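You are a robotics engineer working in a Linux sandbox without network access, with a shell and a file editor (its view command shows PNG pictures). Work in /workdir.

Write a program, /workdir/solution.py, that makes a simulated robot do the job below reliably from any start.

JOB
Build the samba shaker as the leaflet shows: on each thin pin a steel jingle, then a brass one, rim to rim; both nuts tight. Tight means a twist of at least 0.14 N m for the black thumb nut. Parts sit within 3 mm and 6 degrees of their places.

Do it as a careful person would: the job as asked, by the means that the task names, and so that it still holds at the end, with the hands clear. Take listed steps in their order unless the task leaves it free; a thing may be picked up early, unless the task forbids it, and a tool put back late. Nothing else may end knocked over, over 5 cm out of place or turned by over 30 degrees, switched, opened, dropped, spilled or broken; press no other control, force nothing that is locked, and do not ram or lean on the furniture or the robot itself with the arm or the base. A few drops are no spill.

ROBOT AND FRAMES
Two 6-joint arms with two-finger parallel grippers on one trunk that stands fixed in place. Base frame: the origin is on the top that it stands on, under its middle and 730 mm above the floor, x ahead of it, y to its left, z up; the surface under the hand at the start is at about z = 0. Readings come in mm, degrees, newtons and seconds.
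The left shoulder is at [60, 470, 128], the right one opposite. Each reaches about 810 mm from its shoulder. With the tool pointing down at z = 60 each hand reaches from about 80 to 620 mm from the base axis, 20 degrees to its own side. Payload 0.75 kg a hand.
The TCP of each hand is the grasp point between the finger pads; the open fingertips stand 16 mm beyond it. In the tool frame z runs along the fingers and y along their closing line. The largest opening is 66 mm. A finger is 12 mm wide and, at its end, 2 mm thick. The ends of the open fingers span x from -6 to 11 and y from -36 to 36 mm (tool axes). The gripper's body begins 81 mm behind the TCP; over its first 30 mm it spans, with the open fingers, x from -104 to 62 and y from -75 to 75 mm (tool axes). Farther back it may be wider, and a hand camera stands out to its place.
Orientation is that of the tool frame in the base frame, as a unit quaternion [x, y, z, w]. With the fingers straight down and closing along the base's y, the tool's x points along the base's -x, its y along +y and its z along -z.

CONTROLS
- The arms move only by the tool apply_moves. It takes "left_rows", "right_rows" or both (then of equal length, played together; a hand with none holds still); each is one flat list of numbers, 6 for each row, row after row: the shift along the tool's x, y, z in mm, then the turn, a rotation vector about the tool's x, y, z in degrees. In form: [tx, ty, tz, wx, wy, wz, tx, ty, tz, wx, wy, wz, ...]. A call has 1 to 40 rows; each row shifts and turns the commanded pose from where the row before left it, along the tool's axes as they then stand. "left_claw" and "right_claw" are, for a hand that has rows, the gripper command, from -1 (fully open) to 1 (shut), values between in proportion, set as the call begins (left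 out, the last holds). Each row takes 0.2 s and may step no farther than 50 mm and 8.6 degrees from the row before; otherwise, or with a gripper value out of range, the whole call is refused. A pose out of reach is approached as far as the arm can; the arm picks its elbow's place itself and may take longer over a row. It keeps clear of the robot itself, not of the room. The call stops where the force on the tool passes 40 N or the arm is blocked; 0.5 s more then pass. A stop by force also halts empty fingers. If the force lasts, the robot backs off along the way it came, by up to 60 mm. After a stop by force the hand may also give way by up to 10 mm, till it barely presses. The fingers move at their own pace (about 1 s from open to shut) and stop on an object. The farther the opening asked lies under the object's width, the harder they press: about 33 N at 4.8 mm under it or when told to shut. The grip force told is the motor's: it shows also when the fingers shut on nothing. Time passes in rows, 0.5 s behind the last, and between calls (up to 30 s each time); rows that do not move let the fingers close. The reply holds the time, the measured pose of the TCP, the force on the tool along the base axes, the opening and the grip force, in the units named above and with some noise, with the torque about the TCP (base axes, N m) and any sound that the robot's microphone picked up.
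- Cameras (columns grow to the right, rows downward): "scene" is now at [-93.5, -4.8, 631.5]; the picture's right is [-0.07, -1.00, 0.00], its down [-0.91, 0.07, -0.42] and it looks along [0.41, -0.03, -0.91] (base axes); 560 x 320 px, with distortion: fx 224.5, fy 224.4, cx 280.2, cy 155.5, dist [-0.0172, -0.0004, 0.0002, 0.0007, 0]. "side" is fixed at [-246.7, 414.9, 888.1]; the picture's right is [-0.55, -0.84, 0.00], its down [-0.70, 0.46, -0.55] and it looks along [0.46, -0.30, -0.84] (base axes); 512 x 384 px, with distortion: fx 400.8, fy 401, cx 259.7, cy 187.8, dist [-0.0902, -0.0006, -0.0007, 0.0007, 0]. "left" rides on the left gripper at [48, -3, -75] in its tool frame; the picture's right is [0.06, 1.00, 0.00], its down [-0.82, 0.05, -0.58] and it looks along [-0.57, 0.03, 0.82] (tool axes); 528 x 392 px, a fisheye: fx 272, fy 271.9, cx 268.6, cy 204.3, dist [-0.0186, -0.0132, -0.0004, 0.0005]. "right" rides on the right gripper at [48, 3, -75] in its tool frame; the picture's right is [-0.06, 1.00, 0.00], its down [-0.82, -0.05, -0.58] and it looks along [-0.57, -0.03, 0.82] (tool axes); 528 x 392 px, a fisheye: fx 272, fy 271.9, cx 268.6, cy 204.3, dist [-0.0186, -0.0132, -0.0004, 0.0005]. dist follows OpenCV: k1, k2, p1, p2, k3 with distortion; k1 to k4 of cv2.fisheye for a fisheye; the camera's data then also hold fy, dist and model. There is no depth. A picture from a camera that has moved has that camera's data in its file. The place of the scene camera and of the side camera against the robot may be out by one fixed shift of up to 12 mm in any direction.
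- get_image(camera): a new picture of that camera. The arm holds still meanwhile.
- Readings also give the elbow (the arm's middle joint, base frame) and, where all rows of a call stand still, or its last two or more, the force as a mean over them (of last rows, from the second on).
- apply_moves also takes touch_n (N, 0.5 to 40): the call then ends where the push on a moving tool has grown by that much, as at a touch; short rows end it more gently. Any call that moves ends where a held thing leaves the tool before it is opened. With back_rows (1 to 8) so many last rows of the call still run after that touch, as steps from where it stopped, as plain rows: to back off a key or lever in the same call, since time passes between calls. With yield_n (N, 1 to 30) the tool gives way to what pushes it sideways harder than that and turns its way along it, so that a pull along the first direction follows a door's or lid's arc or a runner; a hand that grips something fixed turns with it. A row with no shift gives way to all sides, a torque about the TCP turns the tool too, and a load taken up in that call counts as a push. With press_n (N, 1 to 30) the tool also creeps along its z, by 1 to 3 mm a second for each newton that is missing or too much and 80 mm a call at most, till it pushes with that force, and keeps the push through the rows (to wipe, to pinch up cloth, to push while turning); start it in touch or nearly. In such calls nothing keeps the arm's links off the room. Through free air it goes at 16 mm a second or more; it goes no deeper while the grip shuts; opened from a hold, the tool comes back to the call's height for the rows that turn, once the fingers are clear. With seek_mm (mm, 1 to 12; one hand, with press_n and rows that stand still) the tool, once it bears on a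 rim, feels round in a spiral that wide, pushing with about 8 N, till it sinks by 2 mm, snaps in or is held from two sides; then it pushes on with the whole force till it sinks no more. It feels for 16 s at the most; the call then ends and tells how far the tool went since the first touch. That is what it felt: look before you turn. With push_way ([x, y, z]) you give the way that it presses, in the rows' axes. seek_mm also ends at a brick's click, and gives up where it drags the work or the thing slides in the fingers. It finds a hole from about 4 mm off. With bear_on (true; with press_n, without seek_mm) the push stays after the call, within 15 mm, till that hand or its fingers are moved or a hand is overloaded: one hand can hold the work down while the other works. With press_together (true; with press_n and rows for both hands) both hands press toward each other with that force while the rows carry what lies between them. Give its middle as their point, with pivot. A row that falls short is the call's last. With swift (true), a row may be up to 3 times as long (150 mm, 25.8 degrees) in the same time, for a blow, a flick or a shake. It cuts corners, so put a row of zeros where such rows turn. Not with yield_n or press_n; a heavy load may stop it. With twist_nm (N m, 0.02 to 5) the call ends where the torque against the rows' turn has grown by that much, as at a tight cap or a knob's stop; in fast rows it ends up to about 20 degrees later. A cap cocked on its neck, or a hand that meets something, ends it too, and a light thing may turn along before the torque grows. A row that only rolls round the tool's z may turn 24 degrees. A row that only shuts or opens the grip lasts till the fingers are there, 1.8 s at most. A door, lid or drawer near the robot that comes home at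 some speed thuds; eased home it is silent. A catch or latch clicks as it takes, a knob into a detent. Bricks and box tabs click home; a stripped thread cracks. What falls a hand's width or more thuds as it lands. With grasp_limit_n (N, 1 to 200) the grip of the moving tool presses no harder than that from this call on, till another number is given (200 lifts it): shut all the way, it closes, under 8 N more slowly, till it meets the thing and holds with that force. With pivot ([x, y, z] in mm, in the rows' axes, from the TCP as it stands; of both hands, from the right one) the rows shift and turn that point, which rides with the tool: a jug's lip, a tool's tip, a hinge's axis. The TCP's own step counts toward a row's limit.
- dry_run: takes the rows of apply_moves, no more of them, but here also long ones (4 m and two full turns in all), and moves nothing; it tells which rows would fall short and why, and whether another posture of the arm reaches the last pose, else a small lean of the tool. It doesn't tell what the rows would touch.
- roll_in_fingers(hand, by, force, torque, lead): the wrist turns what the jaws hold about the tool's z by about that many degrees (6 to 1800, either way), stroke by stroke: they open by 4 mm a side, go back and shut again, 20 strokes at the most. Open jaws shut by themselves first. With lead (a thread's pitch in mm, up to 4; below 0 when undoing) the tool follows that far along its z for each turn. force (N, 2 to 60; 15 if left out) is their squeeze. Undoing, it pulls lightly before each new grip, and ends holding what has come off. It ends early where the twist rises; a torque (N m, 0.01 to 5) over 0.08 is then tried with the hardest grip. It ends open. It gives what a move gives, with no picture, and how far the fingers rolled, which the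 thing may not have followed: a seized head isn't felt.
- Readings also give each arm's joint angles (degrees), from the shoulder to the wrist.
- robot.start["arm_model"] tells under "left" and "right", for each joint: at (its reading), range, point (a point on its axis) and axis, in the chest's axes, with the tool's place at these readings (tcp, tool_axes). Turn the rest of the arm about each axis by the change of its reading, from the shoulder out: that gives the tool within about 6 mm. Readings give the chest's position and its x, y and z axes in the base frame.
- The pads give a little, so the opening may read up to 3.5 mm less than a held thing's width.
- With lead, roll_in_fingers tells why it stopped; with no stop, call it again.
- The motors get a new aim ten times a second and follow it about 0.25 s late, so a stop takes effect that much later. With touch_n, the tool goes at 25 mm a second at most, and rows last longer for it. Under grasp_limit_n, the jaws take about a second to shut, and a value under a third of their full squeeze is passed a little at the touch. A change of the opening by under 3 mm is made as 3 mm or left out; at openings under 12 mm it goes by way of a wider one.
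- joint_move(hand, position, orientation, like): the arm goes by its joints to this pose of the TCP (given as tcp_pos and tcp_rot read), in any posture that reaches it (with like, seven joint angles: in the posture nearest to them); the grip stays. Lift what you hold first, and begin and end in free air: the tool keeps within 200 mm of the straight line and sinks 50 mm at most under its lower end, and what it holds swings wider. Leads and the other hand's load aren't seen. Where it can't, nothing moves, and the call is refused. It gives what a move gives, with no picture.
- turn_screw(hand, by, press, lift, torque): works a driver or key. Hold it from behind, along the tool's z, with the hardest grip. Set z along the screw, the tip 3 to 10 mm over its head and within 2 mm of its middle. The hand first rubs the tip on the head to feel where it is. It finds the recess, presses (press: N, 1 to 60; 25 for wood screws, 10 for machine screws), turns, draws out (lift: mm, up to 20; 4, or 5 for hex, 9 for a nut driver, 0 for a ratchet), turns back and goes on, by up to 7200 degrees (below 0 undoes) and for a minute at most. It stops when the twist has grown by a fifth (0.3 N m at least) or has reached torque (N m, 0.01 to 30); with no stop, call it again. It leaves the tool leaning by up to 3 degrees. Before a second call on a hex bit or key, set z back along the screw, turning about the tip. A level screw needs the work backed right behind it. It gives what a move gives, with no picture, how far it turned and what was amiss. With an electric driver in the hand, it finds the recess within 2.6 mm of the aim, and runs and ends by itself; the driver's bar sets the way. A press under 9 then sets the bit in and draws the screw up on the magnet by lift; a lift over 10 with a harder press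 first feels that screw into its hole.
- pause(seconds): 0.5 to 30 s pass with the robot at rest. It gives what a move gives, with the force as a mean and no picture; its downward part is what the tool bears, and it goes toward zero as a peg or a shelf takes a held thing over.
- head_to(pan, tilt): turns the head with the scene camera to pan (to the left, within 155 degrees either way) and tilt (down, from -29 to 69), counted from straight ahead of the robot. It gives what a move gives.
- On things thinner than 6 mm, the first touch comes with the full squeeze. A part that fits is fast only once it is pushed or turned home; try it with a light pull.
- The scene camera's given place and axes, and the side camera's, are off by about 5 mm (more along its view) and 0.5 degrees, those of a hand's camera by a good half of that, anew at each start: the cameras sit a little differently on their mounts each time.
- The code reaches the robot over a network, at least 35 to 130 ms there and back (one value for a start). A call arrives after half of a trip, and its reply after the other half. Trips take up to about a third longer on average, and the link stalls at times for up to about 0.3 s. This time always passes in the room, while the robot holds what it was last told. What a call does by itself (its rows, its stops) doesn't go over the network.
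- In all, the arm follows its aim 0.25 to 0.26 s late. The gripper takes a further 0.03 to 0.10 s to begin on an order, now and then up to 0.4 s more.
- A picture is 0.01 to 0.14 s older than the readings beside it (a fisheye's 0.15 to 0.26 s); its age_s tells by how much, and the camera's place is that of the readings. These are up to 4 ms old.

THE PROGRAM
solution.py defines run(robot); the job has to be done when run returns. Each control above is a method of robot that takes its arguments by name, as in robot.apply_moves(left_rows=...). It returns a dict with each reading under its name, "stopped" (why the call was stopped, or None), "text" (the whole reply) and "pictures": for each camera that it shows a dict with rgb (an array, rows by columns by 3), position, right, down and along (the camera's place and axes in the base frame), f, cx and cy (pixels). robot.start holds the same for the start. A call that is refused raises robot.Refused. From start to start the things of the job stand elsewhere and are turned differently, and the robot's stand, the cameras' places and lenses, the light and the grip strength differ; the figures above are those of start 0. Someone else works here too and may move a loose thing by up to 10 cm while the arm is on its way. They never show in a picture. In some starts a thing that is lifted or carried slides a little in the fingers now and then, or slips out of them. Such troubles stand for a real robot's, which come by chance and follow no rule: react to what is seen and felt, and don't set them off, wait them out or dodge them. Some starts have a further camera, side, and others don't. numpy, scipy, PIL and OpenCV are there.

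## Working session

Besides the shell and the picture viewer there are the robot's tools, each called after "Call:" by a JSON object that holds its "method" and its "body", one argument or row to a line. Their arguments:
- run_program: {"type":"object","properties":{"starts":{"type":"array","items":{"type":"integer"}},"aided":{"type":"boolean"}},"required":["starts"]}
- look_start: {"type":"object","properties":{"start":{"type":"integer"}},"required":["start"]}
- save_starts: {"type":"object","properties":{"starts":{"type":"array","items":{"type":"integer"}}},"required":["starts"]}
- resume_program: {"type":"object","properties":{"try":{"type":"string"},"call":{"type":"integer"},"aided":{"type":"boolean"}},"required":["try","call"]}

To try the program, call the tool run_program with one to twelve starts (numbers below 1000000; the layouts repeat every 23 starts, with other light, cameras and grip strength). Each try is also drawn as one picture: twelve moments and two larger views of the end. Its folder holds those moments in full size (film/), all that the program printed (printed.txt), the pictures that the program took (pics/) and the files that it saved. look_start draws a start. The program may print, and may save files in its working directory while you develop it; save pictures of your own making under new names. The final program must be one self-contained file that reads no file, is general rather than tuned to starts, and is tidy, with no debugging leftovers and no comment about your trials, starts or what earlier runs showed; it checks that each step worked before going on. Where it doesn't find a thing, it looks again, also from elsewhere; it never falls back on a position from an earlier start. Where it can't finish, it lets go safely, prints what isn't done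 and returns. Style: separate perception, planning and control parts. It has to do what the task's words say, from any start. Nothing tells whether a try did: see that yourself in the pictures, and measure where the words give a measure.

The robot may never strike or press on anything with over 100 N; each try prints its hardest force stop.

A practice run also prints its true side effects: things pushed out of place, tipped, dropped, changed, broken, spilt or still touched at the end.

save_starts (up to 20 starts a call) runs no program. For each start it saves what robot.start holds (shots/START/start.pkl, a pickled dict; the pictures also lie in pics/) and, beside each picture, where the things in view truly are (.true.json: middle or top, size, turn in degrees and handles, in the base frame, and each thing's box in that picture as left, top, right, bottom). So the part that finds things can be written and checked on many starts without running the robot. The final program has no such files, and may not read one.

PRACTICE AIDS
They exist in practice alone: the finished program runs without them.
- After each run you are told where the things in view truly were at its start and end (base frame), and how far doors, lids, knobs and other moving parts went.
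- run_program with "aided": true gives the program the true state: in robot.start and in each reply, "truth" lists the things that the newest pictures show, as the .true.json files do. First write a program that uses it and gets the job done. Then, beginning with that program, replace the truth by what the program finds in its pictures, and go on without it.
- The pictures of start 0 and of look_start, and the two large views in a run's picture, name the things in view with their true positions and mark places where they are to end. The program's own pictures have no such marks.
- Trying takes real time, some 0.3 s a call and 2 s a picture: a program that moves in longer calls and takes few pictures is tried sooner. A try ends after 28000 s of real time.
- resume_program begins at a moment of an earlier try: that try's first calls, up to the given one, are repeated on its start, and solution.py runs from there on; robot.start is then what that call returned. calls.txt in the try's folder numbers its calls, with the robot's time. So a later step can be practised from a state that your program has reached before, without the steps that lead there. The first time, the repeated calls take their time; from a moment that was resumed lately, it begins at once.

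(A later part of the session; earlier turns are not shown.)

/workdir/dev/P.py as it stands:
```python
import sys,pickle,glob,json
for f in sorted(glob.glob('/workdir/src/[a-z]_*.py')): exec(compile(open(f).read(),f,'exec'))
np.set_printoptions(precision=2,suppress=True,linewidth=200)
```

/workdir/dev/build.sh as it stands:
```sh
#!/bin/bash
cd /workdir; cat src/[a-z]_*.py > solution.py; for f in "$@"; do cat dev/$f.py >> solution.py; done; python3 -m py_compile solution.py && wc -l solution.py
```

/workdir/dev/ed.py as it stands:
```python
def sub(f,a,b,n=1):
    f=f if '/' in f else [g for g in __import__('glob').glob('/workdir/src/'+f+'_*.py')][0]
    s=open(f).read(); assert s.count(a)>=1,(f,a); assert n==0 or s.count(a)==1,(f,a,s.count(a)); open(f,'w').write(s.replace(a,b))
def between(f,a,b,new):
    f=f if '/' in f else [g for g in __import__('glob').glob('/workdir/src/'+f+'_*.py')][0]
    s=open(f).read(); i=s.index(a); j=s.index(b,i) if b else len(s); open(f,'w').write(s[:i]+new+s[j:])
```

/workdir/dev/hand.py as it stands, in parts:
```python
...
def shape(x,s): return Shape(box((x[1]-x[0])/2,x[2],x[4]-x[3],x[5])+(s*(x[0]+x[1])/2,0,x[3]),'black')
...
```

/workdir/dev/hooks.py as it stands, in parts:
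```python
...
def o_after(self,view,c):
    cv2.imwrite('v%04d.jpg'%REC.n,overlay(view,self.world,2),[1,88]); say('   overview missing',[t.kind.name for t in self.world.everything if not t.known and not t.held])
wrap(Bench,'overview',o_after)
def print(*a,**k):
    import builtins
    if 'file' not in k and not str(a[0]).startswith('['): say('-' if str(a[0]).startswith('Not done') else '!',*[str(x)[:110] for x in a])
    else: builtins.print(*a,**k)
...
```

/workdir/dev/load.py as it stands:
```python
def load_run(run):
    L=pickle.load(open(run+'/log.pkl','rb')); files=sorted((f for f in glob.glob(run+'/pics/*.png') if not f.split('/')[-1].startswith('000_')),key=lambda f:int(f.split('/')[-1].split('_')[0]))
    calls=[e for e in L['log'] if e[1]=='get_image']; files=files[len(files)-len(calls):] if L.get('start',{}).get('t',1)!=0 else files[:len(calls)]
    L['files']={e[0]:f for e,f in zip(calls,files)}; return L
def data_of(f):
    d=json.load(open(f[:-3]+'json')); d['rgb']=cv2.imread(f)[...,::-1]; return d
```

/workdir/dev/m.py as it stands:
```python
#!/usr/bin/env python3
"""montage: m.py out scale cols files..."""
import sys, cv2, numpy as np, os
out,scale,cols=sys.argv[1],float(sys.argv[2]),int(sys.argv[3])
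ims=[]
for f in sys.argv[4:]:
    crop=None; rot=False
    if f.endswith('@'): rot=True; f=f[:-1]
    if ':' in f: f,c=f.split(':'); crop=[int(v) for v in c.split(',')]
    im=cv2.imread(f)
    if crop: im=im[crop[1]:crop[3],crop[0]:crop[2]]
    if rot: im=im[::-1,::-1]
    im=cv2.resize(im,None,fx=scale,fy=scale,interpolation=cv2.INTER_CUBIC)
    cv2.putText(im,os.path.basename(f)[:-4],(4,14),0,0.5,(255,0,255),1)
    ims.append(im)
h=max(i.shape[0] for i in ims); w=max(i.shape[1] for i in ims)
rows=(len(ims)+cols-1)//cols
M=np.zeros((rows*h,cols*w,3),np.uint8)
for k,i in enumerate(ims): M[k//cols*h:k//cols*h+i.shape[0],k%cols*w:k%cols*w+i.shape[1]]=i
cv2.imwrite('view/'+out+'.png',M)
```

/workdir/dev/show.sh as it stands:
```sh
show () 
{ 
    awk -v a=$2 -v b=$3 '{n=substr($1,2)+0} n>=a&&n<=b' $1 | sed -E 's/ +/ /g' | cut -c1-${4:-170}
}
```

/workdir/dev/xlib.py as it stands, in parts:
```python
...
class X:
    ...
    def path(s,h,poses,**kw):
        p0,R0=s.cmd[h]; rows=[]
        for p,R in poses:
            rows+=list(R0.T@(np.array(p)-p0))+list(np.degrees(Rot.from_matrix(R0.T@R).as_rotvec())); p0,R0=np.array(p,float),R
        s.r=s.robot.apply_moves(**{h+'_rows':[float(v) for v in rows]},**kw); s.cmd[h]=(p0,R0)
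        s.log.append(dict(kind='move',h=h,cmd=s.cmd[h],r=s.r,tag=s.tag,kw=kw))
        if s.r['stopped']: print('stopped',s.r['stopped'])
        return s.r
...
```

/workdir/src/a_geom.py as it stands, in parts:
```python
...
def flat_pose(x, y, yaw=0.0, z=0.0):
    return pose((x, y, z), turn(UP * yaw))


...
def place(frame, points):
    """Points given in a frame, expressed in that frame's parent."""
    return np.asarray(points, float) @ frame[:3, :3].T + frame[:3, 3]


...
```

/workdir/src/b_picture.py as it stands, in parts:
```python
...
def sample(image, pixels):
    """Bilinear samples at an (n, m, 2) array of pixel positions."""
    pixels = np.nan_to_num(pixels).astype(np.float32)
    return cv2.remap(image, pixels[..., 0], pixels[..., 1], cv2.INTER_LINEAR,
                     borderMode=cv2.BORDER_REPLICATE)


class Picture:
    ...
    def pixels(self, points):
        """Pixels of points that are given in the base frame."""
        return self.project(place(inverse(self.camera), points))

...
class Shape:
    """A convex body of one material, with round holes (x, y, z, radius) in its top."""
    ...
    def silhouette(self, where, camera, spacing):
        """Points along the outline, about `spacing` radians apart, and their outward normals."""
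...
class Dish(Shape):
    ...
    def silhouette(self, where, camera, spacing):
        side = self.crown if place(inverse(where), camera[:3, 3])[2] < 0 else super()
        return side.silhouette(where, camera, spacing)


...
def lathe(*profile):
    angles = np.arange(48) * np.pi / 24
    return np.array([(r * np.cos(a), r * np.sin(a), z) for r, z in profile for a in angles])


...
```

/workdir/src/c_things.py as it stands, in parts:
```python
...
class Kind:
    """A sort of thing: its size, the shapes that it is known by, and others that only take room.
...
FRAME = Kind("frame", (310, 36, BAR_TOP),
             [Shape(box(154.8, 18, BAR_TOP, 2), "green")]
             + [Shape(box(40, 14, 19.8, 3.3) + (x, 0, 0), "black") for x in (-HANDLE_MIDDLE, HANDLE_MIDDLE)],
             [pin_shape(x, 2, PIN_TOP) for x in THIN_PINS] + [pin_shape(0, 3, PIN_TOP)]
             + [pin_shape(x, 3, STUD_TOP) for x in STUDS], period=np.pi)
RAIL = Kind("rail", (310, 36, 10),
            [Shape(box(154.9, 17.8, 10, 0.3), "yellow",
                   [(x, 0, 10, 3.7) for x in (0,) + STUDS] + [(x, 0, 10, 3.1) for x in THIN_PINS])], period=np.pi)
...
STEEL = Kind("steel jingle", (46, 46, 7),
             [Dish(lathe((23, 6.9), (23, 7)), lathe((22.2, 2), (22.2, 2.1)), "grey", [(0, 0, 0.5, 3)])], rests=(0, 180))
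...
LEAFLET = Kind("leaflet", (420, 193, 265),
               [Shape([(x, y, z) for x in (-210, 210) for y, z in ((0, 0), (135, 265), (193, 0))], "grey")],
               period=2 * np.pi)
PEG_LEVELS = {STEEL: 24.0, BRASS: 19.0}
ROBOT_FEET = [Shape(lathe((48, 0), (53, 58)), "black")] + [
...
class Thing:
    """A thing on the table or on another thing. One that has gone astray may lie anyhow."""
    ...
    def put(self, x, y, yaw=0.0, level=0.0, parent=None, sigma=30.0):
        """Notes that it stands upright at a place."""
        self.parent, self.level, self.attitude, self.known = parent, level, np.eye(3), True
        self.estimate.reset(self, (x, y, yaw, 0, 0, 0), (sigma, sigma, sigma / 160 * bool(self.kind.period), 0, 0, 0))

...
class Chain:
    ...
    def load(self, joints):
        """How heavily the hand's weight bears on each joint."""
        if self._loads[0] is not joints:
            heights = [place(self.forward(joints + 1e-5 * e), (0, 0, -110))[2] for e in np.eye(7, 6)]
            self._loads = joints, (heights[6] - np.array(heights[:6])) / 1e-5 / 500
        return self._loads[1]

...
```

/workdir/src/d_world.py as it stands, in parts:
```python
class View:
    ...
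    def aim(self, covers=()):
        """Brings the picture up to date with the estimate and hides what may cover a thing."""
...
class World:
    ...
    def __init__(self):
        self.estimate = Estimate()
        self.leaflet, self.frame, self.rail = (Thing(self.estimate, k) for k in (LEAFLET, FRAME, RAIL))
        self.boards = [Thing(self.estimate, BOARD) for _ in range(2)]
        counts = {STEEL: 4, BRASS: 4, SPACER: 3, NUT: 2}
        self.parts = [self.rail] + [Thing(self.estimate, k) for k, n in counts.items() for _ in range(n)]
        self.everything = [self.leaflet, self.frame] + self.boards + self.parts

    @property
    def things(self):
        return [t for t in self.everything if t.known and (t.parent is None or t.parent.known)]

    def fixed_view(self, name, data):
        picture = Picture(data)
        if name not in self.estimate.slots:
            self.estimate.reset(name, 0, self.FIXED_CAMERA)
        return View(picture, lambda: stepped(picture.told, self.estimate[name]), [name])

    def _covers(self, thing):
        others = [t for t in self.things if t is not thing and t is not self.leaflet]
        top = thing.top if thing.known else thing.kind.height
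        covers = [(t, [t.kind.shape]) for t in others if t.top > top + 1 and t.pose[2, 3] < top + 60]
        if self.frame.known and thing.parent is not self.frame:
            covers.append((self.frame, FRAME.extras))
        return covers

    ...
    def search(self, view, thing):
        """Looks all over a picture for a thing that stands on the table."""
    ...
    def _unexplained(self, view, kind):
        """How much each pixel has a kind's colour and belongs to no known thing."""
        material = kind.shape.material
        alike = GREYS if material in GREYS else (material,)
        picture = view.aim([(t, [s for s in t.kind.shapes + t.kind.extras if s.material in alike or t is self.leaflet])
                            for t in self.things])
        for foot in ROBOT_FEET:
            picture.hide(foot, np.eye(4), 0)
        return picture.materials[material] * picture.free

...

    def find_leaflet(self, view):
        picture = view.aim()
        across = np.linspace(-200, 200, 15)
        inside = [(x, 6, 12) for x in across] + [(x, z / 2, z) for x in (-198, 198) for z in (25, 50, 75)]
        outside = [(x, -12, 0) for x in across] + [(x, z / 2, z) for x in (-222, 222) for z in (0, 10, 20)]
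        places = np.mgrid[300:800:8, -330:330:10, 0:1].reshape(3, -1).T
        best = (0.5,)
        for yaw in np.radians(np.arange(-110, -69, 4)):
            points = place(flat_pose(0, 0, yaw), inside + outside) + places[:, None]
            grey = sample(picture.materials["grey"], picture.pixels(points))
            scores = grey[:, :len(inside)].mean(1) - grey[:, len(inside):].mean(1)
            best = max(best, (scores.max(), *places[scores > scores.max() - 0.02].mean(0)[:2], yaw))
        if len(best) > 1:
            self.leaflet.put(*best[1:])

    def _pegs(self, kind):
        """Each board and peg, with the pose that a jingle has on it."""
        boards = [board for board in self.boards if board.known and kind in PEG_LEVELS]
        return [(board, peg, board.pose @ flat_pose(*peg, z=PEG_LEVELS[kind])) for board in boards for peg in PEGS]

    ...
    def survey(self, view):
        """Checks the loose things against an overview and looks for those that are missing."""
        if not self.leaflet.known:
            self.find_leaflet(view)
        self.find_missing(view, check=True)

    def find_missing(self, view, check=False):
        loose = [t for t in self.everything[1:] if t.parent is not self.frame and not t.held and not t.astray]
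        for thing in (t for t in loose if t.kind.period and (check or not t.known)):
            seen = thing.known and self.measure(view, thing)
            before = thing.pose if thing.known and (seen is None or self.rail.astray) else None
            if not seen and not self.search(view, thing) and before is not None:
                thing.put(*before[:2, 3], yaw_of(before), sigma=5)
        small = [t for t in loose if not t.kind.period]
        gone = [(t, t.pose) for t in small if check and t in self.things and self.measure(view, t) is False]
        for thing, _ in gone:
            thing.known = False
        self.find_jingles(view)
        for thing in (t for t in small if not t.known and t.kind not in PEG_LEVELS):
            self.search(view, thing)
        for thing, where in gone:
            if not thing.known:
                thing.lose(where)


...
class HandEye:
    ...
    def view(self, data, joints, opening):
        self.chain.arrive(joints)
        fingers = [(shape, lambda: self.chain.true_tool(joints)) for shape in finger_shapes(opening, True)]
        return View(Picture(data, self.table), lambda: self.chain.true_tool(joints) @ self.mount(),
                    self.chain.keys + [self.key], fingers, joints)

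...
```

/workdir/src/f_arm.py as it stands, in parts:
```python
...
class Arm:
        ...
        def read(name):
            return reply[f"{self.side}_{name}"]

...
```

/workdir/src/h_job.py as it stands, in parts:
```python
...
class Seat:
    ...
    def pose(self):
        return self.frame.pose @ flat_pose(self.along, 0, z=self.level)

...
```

View /workdir/view/m1.png

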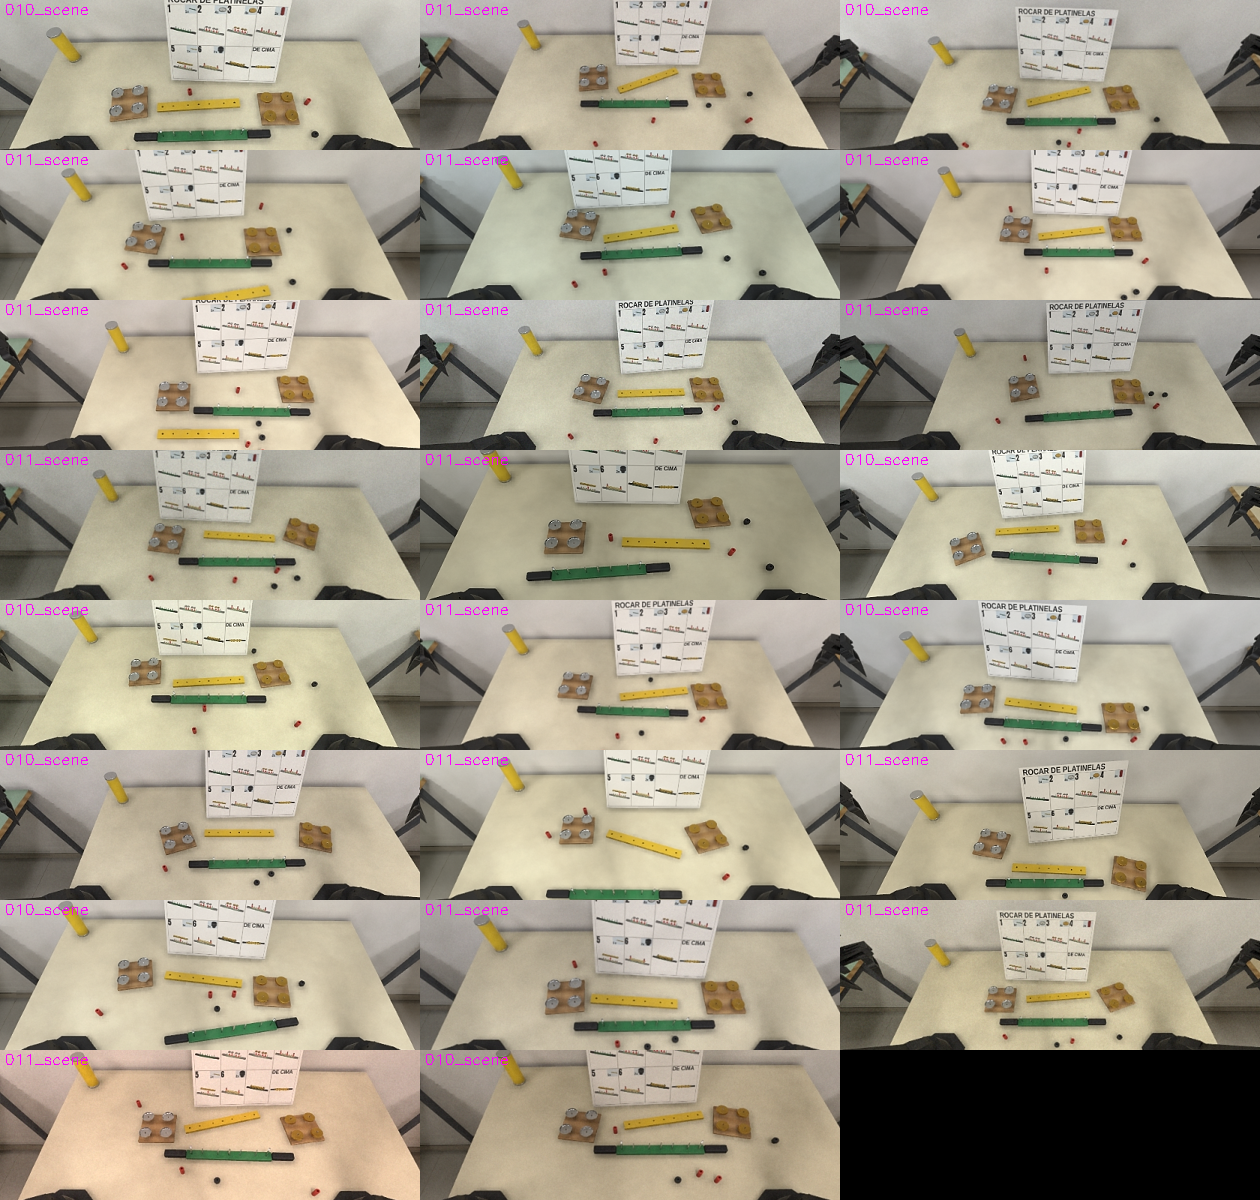

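```bash
cd /workdir && rm -rf src_bak8 && cp -r src src_bak8 && cat dev/ed.py && python3 - <<'E'
exec(open('dev/ed.py').read())
sub('c','''PEG_LEVELS = {STEEL''','''RATTLE = Kind("tube rattle", (54, 54, 140), [Shape(lathe((27, 0), (27, 140)), "yellow")])
PEG_LEVELS = {STEEL''')
sub('d','''        self.leaflet, self.frame, self.rail = (Thing(self.estimate, k) for k in (LEAFLET, FRAME, RAIL))
''','''        self.leaflet, self.rattle, self.frame, self.rail = (Thing(self.estimate, k) for k in (LEAFLET, RATTLE, FRAME, RAIL))
''')
sub('d','''        self.everything = [self.leaflet, self.frame] + self.boards + self.parts
''','''        self.bystanders, self.workpieces = [self.leaflet, self.rattle], [self.frame] + self.boards + self.parts
''')
sub('d','''[t for t in self.everything if t.known and''','''[t for t in self.bystanders + self.workpieces if t.known and''')
sub('d','''self.everything[1:]''','''self.workpieces''')
between('d','''    def find_leaflet(self, view):''','''    def _pegs(self, kind):''','''    def _stencil(self, view, thing, inside, outside, places, yaws):
        """Puts a thing where points inside its outline have its colour and points outside it have not."""
        colour, best = self._unexplained(view, thing.kind), (0.5,)
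        for yaw in yaws:
            looks = sample(colour, view.picture.pixels(place(flat_pose(0, 0, yaw), inside + outside) + places[:, None]))
            scores = looks[:, :len(inside)].mean(1) - looks[:, len(inside):].mean(1)
            best = max(best, (scores.max(), *places[scores > scores.max() - 0.02].mean(0)[:2], yaw))
        if len(best) > 1:
            thing.put(*best[1:])

    def find_leaflet(self, view):
        across = np.linspace(-200, 200, 15)
        inside = [(x, 6, 12) for x in across] + [(x, z / 2, z) for x in (-198, 198) for z in (25, 50, 75)]
        outside = [(x, -12, 0) for x in across] + [(x, z / 2, z) for x in (-222, 222) for z in (0, 10, 20)]
        places = np.mgrid[300:800:8, -330:330:10, 0:1].reshape(3, -1).T
        self._stencil(view, self.leaflet, inside, outside, places, np.radians(np.arange(-110, -69, 4)))

    def find_rattle(self, view):
        inside = list(lathe(*[(18, z) for z in (8, 35, 60, 85)])[::6])
        outside = list(lathe((38, 0))[::4])
        self._stencil(view, self.rattle, inside, outside, np.mgrid[0:760:8, -720:720:8, 0:1].reshape(3, -1).T, [0.0])

''')
sub('d','''        self.find_missing(view, check=True)
''','''        self.find_missing(view, check=True)
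        if not self.rattle.known:
            self.find_rattle(view)
''')
E
sed -i 's/self.world.everything/self.world.bystanders+self.world.workpieces/' dev/hooks.py; grep -n "everything" src/*.py dev/*.py | grep -v '"""' | head; dev/build.sh
cat > dev/rattle.py <<'E'
import glob,re,json,sys,time
import numpy as np, cv2
from PIL import Image
sys.path.insert(0,'.')
S={}; exec(''.join(open(f).read() for f in sorted(glob.glob('src/[a-z]_*.py'))),S)
O={}; exec(''.join(open(f).read() for f in sorted(glob.glob('src_bak8/[a-z]_*.py'))),O)
np.set_printoptions(precision=0,suppress=True)
ims=[]
for r in sorted(glob.glob('runs/02[78]_start*')+glob.glob('runs/03[12]_start*')):
    s=int(re.search(r'start(\d+)',r).group(1))
    p=sorted((p for p in glob.glob(r+'/pics/*_scene.png') if '/000_' not in p),key=lambda p:int(p.split('/')[-1].split('_')[0]))[0]
    d=json.load(open(p[:-4]+'.json')); d['rgb']=np.array(Image.open(p).convert('RGB'))
    w=S['World'](); v=w.fixed_view('scene',d); w.survey(v)
    o=O['World'](); o.survey(o.fixed_view('scene',d))
    print(s,s%23,w.rattle.known and w.rattle.pose[:2,3],'leaflet',w.leaflet.known and (w.leaflet.pose-o.leaflet.pose)[:2,3],len(w.things),len(o.things))
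    pic=v.aim(); im=cv2.resize(np.ascontiguousarray(d['rgb'][...,::-1]),None,fx=2,fy=2,interpolation=cv2.INTER_CUBIC)
    if w.rattle.known:
        pts,_=w.rattle.kind.shape.silhouette(w.rattle.pose,pic.camera,0.01)
        for x,y in (pic.pixels(pts)+.5)*2-.5: cv2.circle(im,(int(x),int(y)),1,(255,0,255),-1)
    ims.append(im[:200,130:410])
ims+= [ims[0]*0]*(-len(ims)%6)
cv2.imwrite('view/m1.png',cv2.resize(np.vstack([np.hstack(ims[i:i+6]) for i in range(0,len(ims),6)]),None,fx=.75,fy=.75,interpolation=cv2.INTER_AREA))
E
OMP_NUM_THREADS=1 python3 dev/rattle.py
```

```text
def sub(f,a,b,n=1):
    f=f if '/' in f else [g for g in __import__('glob').glob('/workdir/src/'+f+'_*.py')][0]
    s=open(f).read(); assert s.count(a)>=1,(f,a); assert n==0 or s.count(a)==1,(f,a,s.count(a)); open(f,'w').write(s.replace(a,b))
def between(f,a,b,new):
    f=f if '/' in f else [g for g in __import__('glob').glob('/workdir/src/'+f+'_*.py')][0]
    s=open(f).read(); i=s.index(a); j=s.index(b,i) if b else len(s); open(f,'w').write(s[:i]+new+s[j:])
src/c_things.py:4:# PERCEPTION: what the things look like, and the estimate of where everything is
dev/collect.py:8:        seen_ids[(view.n,self.everything.index(thing))]=dict(n=view.n,side=view.keys[0][0],joints=view.joints,thing=self.everything.index(thing),seen=inverse(view.picture.camera)@f.pose,A=f.information,b=f.gradient,shown=f.shown,support=f.support,pose=thing.pose)
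dev/draw.py:16:    for t in world.everything[1:]:
dev/ident.py:16:    W=World(); W.everything=[]; W.frame.known=False
dev/ident.py:18:        k=KN[name]; t={FRAME:W.frame,LEAFLET:W.leaflet}.get(k) or Thing(W.estimate,k); t.lay(p); W.everything.append(t)
dev/solution_028.py:444:# PERCEPTION: what the things look like, and the estimate of where everything is
dev/solution_028.py:752:        self.everything = [self.leaflet, self.frame] + self.boards + self.parts
dev/solution_028.py:756:        return [t for t in self.everything if t.known and (t.parent is None or t.parent.known)]
dev/solution_028.py:969:        loose = [t for t in self.everything[1:] if t.parent is not self.frame and not t.held and not t.astray]
dev/solution_028.py:2278:    cv2.imwrite('v%04d.jpg'%REC.n,overlay(view,self.world,2),[1,88]); say('   overview missing',[t.kind.name for t in self.world.everything if not t.known and not t.held])
2259 solution.py
100 8 [652. 448.] leaflet [0. 0.] 19 18
101 9 [648. 500.] leaflet [0. 0.] 19 18
102 10 [688. 549.] leaflet [0. 0.] 17 16
103 11 [708. 668.] leaflet [0. 0.] 19 18
104 12 [700. 612.] leaflet [0. 0.] 18 17
105 13 [652. 580.] leaflet [0. 0.] 19 18
106 14 [588. 668.] leaflet [0. 0.] 19 18
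107 15 [656. 461.] leaflet [0. 0.] 19 18
108 16 [696. 552.] leaflet [0. 0.] 19 18
109 17 [539. 613.] leaflet [0. 0.] 19 18
110 18 [696. 600.] leaflet [0. 0.] 19 18
111 19 [588. 556.] leaflet [0. 0.] 19 18
112 20 [588. 596.] leaflet [0. 0.] 19 18
113 21 [692. 556.] leaflet [0. 0.] 19 18
114 22 [684. 498.] leaflet [0. 0.] 19 18
115 0 [552. 608.] leaflet [0. 0.] 19 18
116 1 [691. 493.] leaflet [0. 0.] 19 18
117 2 [588. 548.] leaflet [0. 0.] 19 18
118 3 [636. 604.] leaflet [0. 0.] 19 18
119 4 [700. 548.] leaflet [0. 0.] 19 18
120 5 [696. 508.] leaflet [0. 0.] 18 17
121 6 [648. 444.] leaflet [0. 0.] 19 18
122 7 [645. 522.] leaflet [0. 0.] 19 18
127 12 [692. 596.] leaflet [0. 0.] 19 18
129 14 [596. 652.] leaflet [0. 0.] 19 18
130 15 [640. 451.] leaflet [0. 0.] 19 18
132 17 [548. 604.] leaflet [0. 0.] 19 18
136 21 [696. 544.] leaflet [0. 0.] 19 18
138 0 [548. 604.] leaflet [0. 0.] 19 18
139 1 [696. 523.] leaflet [0. 0.] 19 18
140 2 [600. 568.] leaflet [0. 0.] 19 18
142 4 [700. 556.] leaflet [0. 0.] 19 18
143 5 [700. 508.] leaflet [0. 0.] 19 18
145 7 [648. 512.] leaflet [0. 0.] 19 18
148 10 [684. 548.] leaflet [0. 0.] 19 18
150 12 [700. 612.] leaflet [0. 0.] 19 18
101 9 [656. 504.] leaflet [0. 0.] 19 18
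105 13 [652. 580.] leaflet [0. 0.] 19 18
109 17 [540. 612.] leaflet [0. 0.] 19 18
113 21 [692. 556.] leaflet [0. 0.] 19 18
117 2 [588. 548.] leaflet [0. 0.] 19 18
121 6 [648. 444.] leaflet [0. 0.] 19 18
```

View /workdir/view/m1.png

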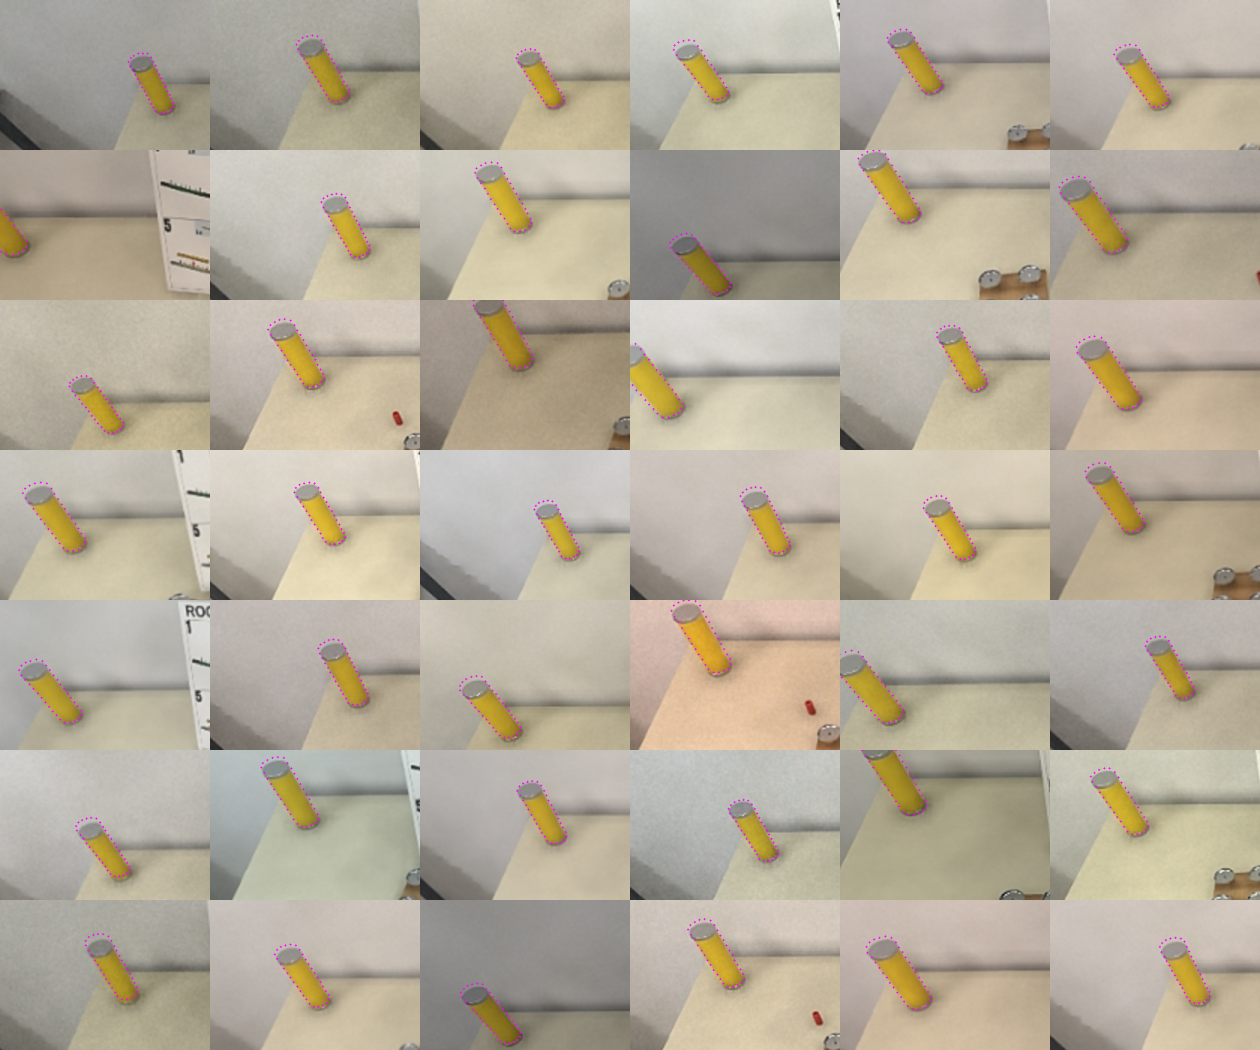

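```bash
cd /workdir && python3 - <<'E'
exec(open('dev/ed.py').read())
sub('c','''RATTLE = Kind("tube rattle", (54, 54, 140), [Shape(lathe((27, 0), (27, 140)), "yellow")])''','''RATTLE = Kind("tube rattle", (50, 50, 140), [Shape(lathe((25, 0), (25, 140)), "yellow")],
              [Shape(lathe((48, 0), (48, 145)), "yellow")])''')
sub('d','''if t is not thing and t is not self.leaflet]''','''if t is not thing and t not in self.bystanders]''')
sub('d','''        picture = view.aim([(t, [s for s in t.kind.shapes + t.kind.extras if s.material in alike or t is self.leaflet])
                            for t in self.things])''','''        picture = view.aim([(t, [s for s in t.kind.shapes + t.kind.extras if s.material in alike or t in self.bystanders])
                            for t in self.things])''')
E
R=runs/032_start101; python3 dev/m.py m1 1.2 1 $R/i0419.jpg $R/i0473.jpg $R/i0506.jpg $R/i0833.jpg; . dev/show.sh; show $R/log.txt 385 545 150 | grep -v "settle\|opening" | head -70
```

```text
[385] look right z 105 peg 0.88 | rai 0.95 [ 1.2 -0.4 -0.1] | fra!!! 0.24 [-21.8 13.6 0.1]
[385] measure bra 0.80 [ 0.5 1.3 -0.1]
[388] look right z 50 peg 0.96 
[388] measure bra 0.86 [-0.9 0.5 0.7]
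[396] look right z 102 hold 0.66/0.72 [ 3. -0. 13.4] tilt [ 0.7 -0.1] peg 0.93 | rai 0.95 [ 1.6 -0.3 0.2] | fra!!! 0.31 [-16.5 4. 0.6]
[400] ! Trying again: DROP brass jingle at [ 262.4 -196.4 83.6]
[405] overview missing ['brass jingle']
[406] overview missing ['brass jingle']
[410] look right z 107 peg 1.00 | rai 1.00 [0.2 1. 0.8] | fra 0.90 [-0.8 -0.3 0.3]
[413] look right z 105 peg 0.98 | rai 0.99 [-0.1 0.1 0.6] | fra 0.95 [-0.3 0.7 0.4]
[416] look right z 104 peg 0.90 | rai 0.93 [0.1 0.6 0.4] | fra 0.82 [-0.2 0.4 0.2]
[419] look right z 106 rai 0.85 [ 1.3 0.7 -0.3] | fra 0.60 [-0.7 -0.6 0.2]
[419] IDENT brass jingle False [ 271. -202.6 0. ] lean 9 | 1.00@0 0.48@86 0.33@142 | 
[424] look left z 240 peg 0.96 
[427] look left z 243 peg 0.88 | fra 0.58 [ 0.1 0.5 -0.1]
[430] look left z 238 peg 1.00 | peg 0.95 | rai 1.00 [-0. 0.2 -0. ] | fra 0.99 [ 0.6 -0.2 -0.1]
[433] look left z 240 peg 0.93 | fra 0.95 [ 0. -0. -0.]
[436] look left z 242 fra 0.98 [-0.7 0.3 -0.9]
[440] look left z 239 
[444] look right z 239 peg 0.92 | rai 0.95 [ 0.1 0.1 -0.3]
[447] look right z 240 peg 0.76 | rai 0.92 [-0. 0.5 0.1] | fra 0.72 [-1.4 0.4 1. ]
[450] look right z 241 peg 1.00 | rai 0.99 [ 0.2 0.6 -0. ] | fra 1.00 [0.6 0.1 0.1]
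[453] look right z 241 peg 0.96 | rai 0.99 [-0.4 -0.1 0.1] | fra 0.96 [ 0.3 -0.7 0.3]
[456] look right z 239 fra 0.97 [-0.7 0.2 -0.7]
[460] look right z 240 
[464] look right z 106 peg 0.98 | rai 1.00 [-0.2 0.4 0.4] | fra 0.89 [-0.4 -0.2 0.4]
[467] look right z 105 peg 0.97 | rai 1.00 [-0.1 -0.1 0.2] | fra 0.92 [-0. 0.4 0.4]
[470] look right z 106 peg 0.92 | rai 0.92 [0.2 0.2 0.4] | fra 0.88 [0.2 0.1 0.2]
[473] look right z 105 rai 0.85 [ 1.1 0.1 -0.9] | fra 0.58 [-0.9 -0.2 0.3]
[473] IDENT brass jingle False [ 262.4 -196.4 83.6] lean 9 | 0.83@98 0.61@144 0.34@38 | 
[473] PLAN t=811 brass jingle at -95 mm along the frame cost 7.1 right tilt 0 from [ 390.1 -345.7 19. ] head 225 315 to [ 262.8 -196.4 19. ] 
[476] look right z 103 peg 0.97 | rai 0.82 [-0.5 0.1 0. ] | fra 0.62 [-0.7 0.1 0.6]
[476] measure bra 0.73 [ 1.5 -1.1 -0. ]
[479] look right z 49 peg 0.96 | rai 1.00 [-0.2 0.1 0.1]
[479] measure bra 0.86 [-0.5 -0.4 0.2]
[484] look right z 103 hold 0.84/0.86 [ 4.8 -0.1 13.3] tilt [0.8 0.1] peg 1.00 | rai 0.83 [0.3 0.2 0.2] | fra 0.57 [-0.2 -0.1 0.1]
[488] ! Trying again: DROP brass jingle at [ 270.4 -203.2 86.6]
[492] overview missing ['brass jingle', 'brass jingle']
[493] overview missing ['brass jingle', 'brass jingle']
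[497] look right z 105 peg 1.00 | rai 1.00 [0.1 0.5 0.7] | fra 0.86 [-0.6 -0.3 0.3]
[500] look right z 105 peg 1.00 | rai 1.00 [-0.1 0.1 0.5] | fra 0.93 [-0.3 0.8 0.2]
[503] look right z 106 peg 0.90 | rai 0.93 [-0.1 0.5 0.2] | fra 0.76 [-0.3 0.4 0.1]
[506] look right z 105 rai 0.84 [ 0.8 0.6 -0.3] | fra 0.59 [-0.8 -0.8 -0.1]
[506] IDENT brass jingle False [ 272.8 -203.1 0. ] lean 23 | 0.42@175 0.39@0 0.38@140 | 
[511] look left z 240 peg 1.00 
[514] look left z 240 peg 0.93 | fra 0.61 [-0.2 0.3 0.2]
[519] look right z 104 peg 0.92 | rai 1.00 [0. 0.7 0.7] | fra 0.91 [-0.2 -0.2 0.2]
[522] look right z 108 peg 1.00 | rai 0.99 [-0.2 0.6 0.5] | fra 0.95 [ 0.1 -0.1 -0.2]
[525] look right z 106 peg 0.83 | peg 0.91 | rai 0.91 [0.5 0.8 0.6] | fra 0.74 [ 0.5 0.1 -0. ]
[528] look right z 107 peg 1.00 | rai 0.84 [ 0.4 0.8 -0.5] | fra 0.61 [-1.1 0.6 0.4]
[528] IDENT brass jingle True [ 263.1 -196.4 22.8] lean 0 | 0.42@177 0.41@3 0.33@127 | 
[528] PLAN t=906 brass jingle at -40 mm along the frame cost 7.4 right tilt 0 from [ 429.8 -452.3 19. ] head 210 315 to [ 263.5 -141.3 19. ] 
[531] look right z 103 peg 0.96 | rai 0.97 [-0.2 -0.2 0.1]
[531] measure bra 0.91 [ 0.2 1.5 -0.2]
[534] look right z 50 peg 0.99 
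[534] measure bra 0.85 [-0.6 0.6 0.3]
[539] look right z 103 hold 0.89/0.91 [ 2.9 0. 12. ] tilt [1.2 0.6] peg 1.00 | rai 0.92 [ 0.4 -0.1 0.4]
[543] ! Trying again: DROP brass jingle at [ 387.5 -273.8 86.6]
```

View /workdir/view/m1.png

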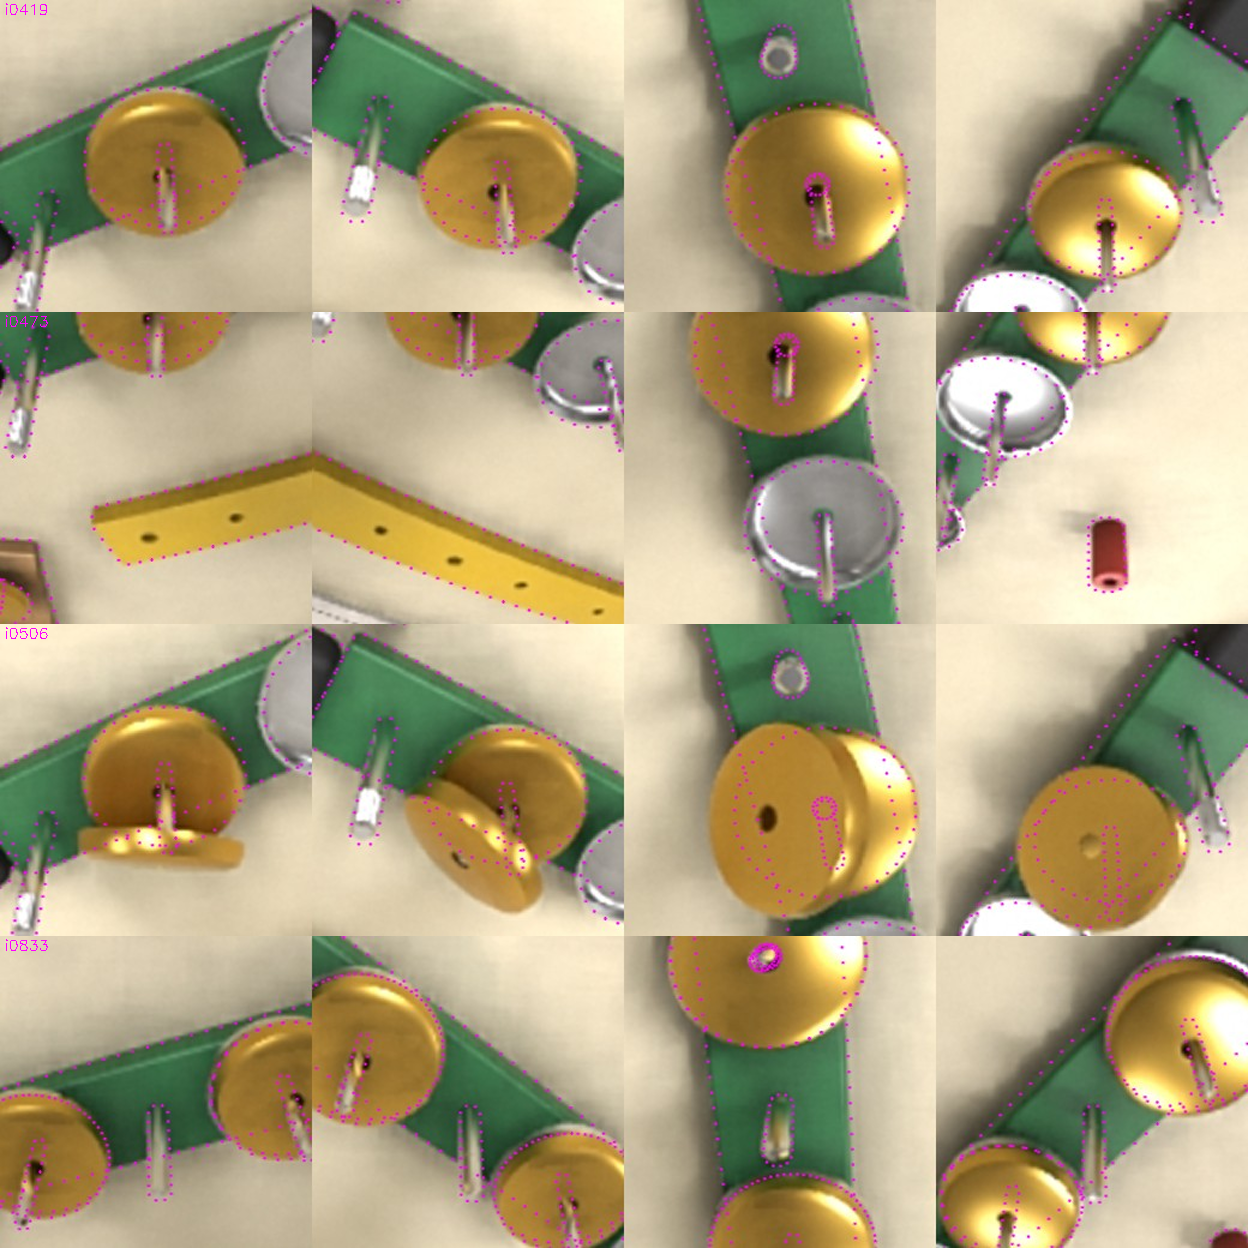

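```bash
cd /workdir && cat dev/ident.py; sed -n 120,160p dev/hooks.py
```

```text
exec(open('dev/P.py').read()); exec(open('dev/load.py').read())
import time
self_fits=[]; _i=Fit.__init__
def _j(s,*a,**k): _i(s,*a,**k); self_fits.append((s.support,s))
Fit.__init__=_j
KN={k.name:k for k in (FRAME,RAIL,BOARD,STEEL,BRASS,SPACER,NUT,LEAFLET)}
def cases(run):
    L=load_run(run); last=None
    for e in L['ident']:
        t=[x for x in L['log'] if x[0]==e['views'][-1]][0][3].get('truth') or []; t=t['things'] if isinstance(t,dict) else t
        t=[x for x in t if e['kind'] in x['name']]; t=min(t,key=lambda x:np.linalg.norm(x['centre'][:2]-e['spot'][:2,3]),default=None)
        if t and np.linalg.norm(t['centre'][:2]-e['spot'][:2,3])>45: t=None
        key=(e['kind'],t and tuple(np.round(t['centre'])),None if t else tuple((e['spot'][:2,3]/30).round()))
        yield L,e,t,key
def scene(L,e):
    W=World(); W.everything=[]; W.frame.known=False
    for name,p,onf in e['things']:
        k=KN[name]; t={FRAME:W.frame,LEAFLET:W.leaflet}.get(k) or Thing(W.estimate,k); t.lay(p); W.everything.append(t)
    views=[View(Picture(data_of(L['files'][n]),e['table']),(lambda c=c:c),[],[(s,(lambda t=t:t)) for s in finger_shapes(65.5,True)]) for n,c,t in zip(e['views'],e['cameras'],e['tools'])]
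    part=Thing(W.estimate,KN[e['kind']]); part.lose(e['spot']); return W,views,part
if __name__=='__main__':
  for run in sys.argv[2:]:
    seen={}
    for L,e,t,key in cases(run):
        seen[key]=seen.get(key,0)+1
        if seen[key]>(2 if t and t['tilt']==54 else 1) or sys.argv[1] not in e['kind']+'*': continue
        W,views,part=scene(L,e); self_fits.clear(); t0=time.time()
        r=W.identify(views,part,e['spot'],Room(W.things),.47); mid=place(part.pose,UP*part.kind.height/2)
        fits=sorted(self_fits,key=lambda e:-e[0]); shown=[]
        for m,f in fits:
            if all(angle_between(f.pose[:3,2],g.pose[:3,2])>20 for _,g in shown): shown.append((m,f))
        print(run[-3:],e['n'],e['kind'][:5],r,(mid-t['centre']).round(0) if t and r else '','lean %.0f/%s'%(angle_between(part.pose[:3,2],UP),t and int(t['tilt'])),'|',' '.join('%.2f/%.2f@%.0f'%(m,f.support,angle_between(f.pose[:3,2],UP)) for m,f in shown[:3]),'%.0fs'%(time.time()-t0),flush=True)
    global REC
    REC=Rec(robot); t0=time.time()
    try:
        if robot.start['t']>0.5:
            job,REC.n=Un(open(open('/workdir/dev/resume.txt').read().strip(),'rb')).load()
            if 'experiment' in globals(): experiment(job)
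            else: job.bench.calibrate=lambda:None; job.build()
        else:
            job=Job(REC); job.build()
        checkpoint(job)
    except Exception: traceback.print_exc(file=sys.stdout,limit=-3)
    say('END robot t %.0f real %.0f cpu %.0f'%(REC.t,time.time()-t0,time.process_time()))
    pickle.dump(dict(ident=IDENT,views=VIEWS,log=REC.log,start=robot.start),open('log.pkl','wb'))
```

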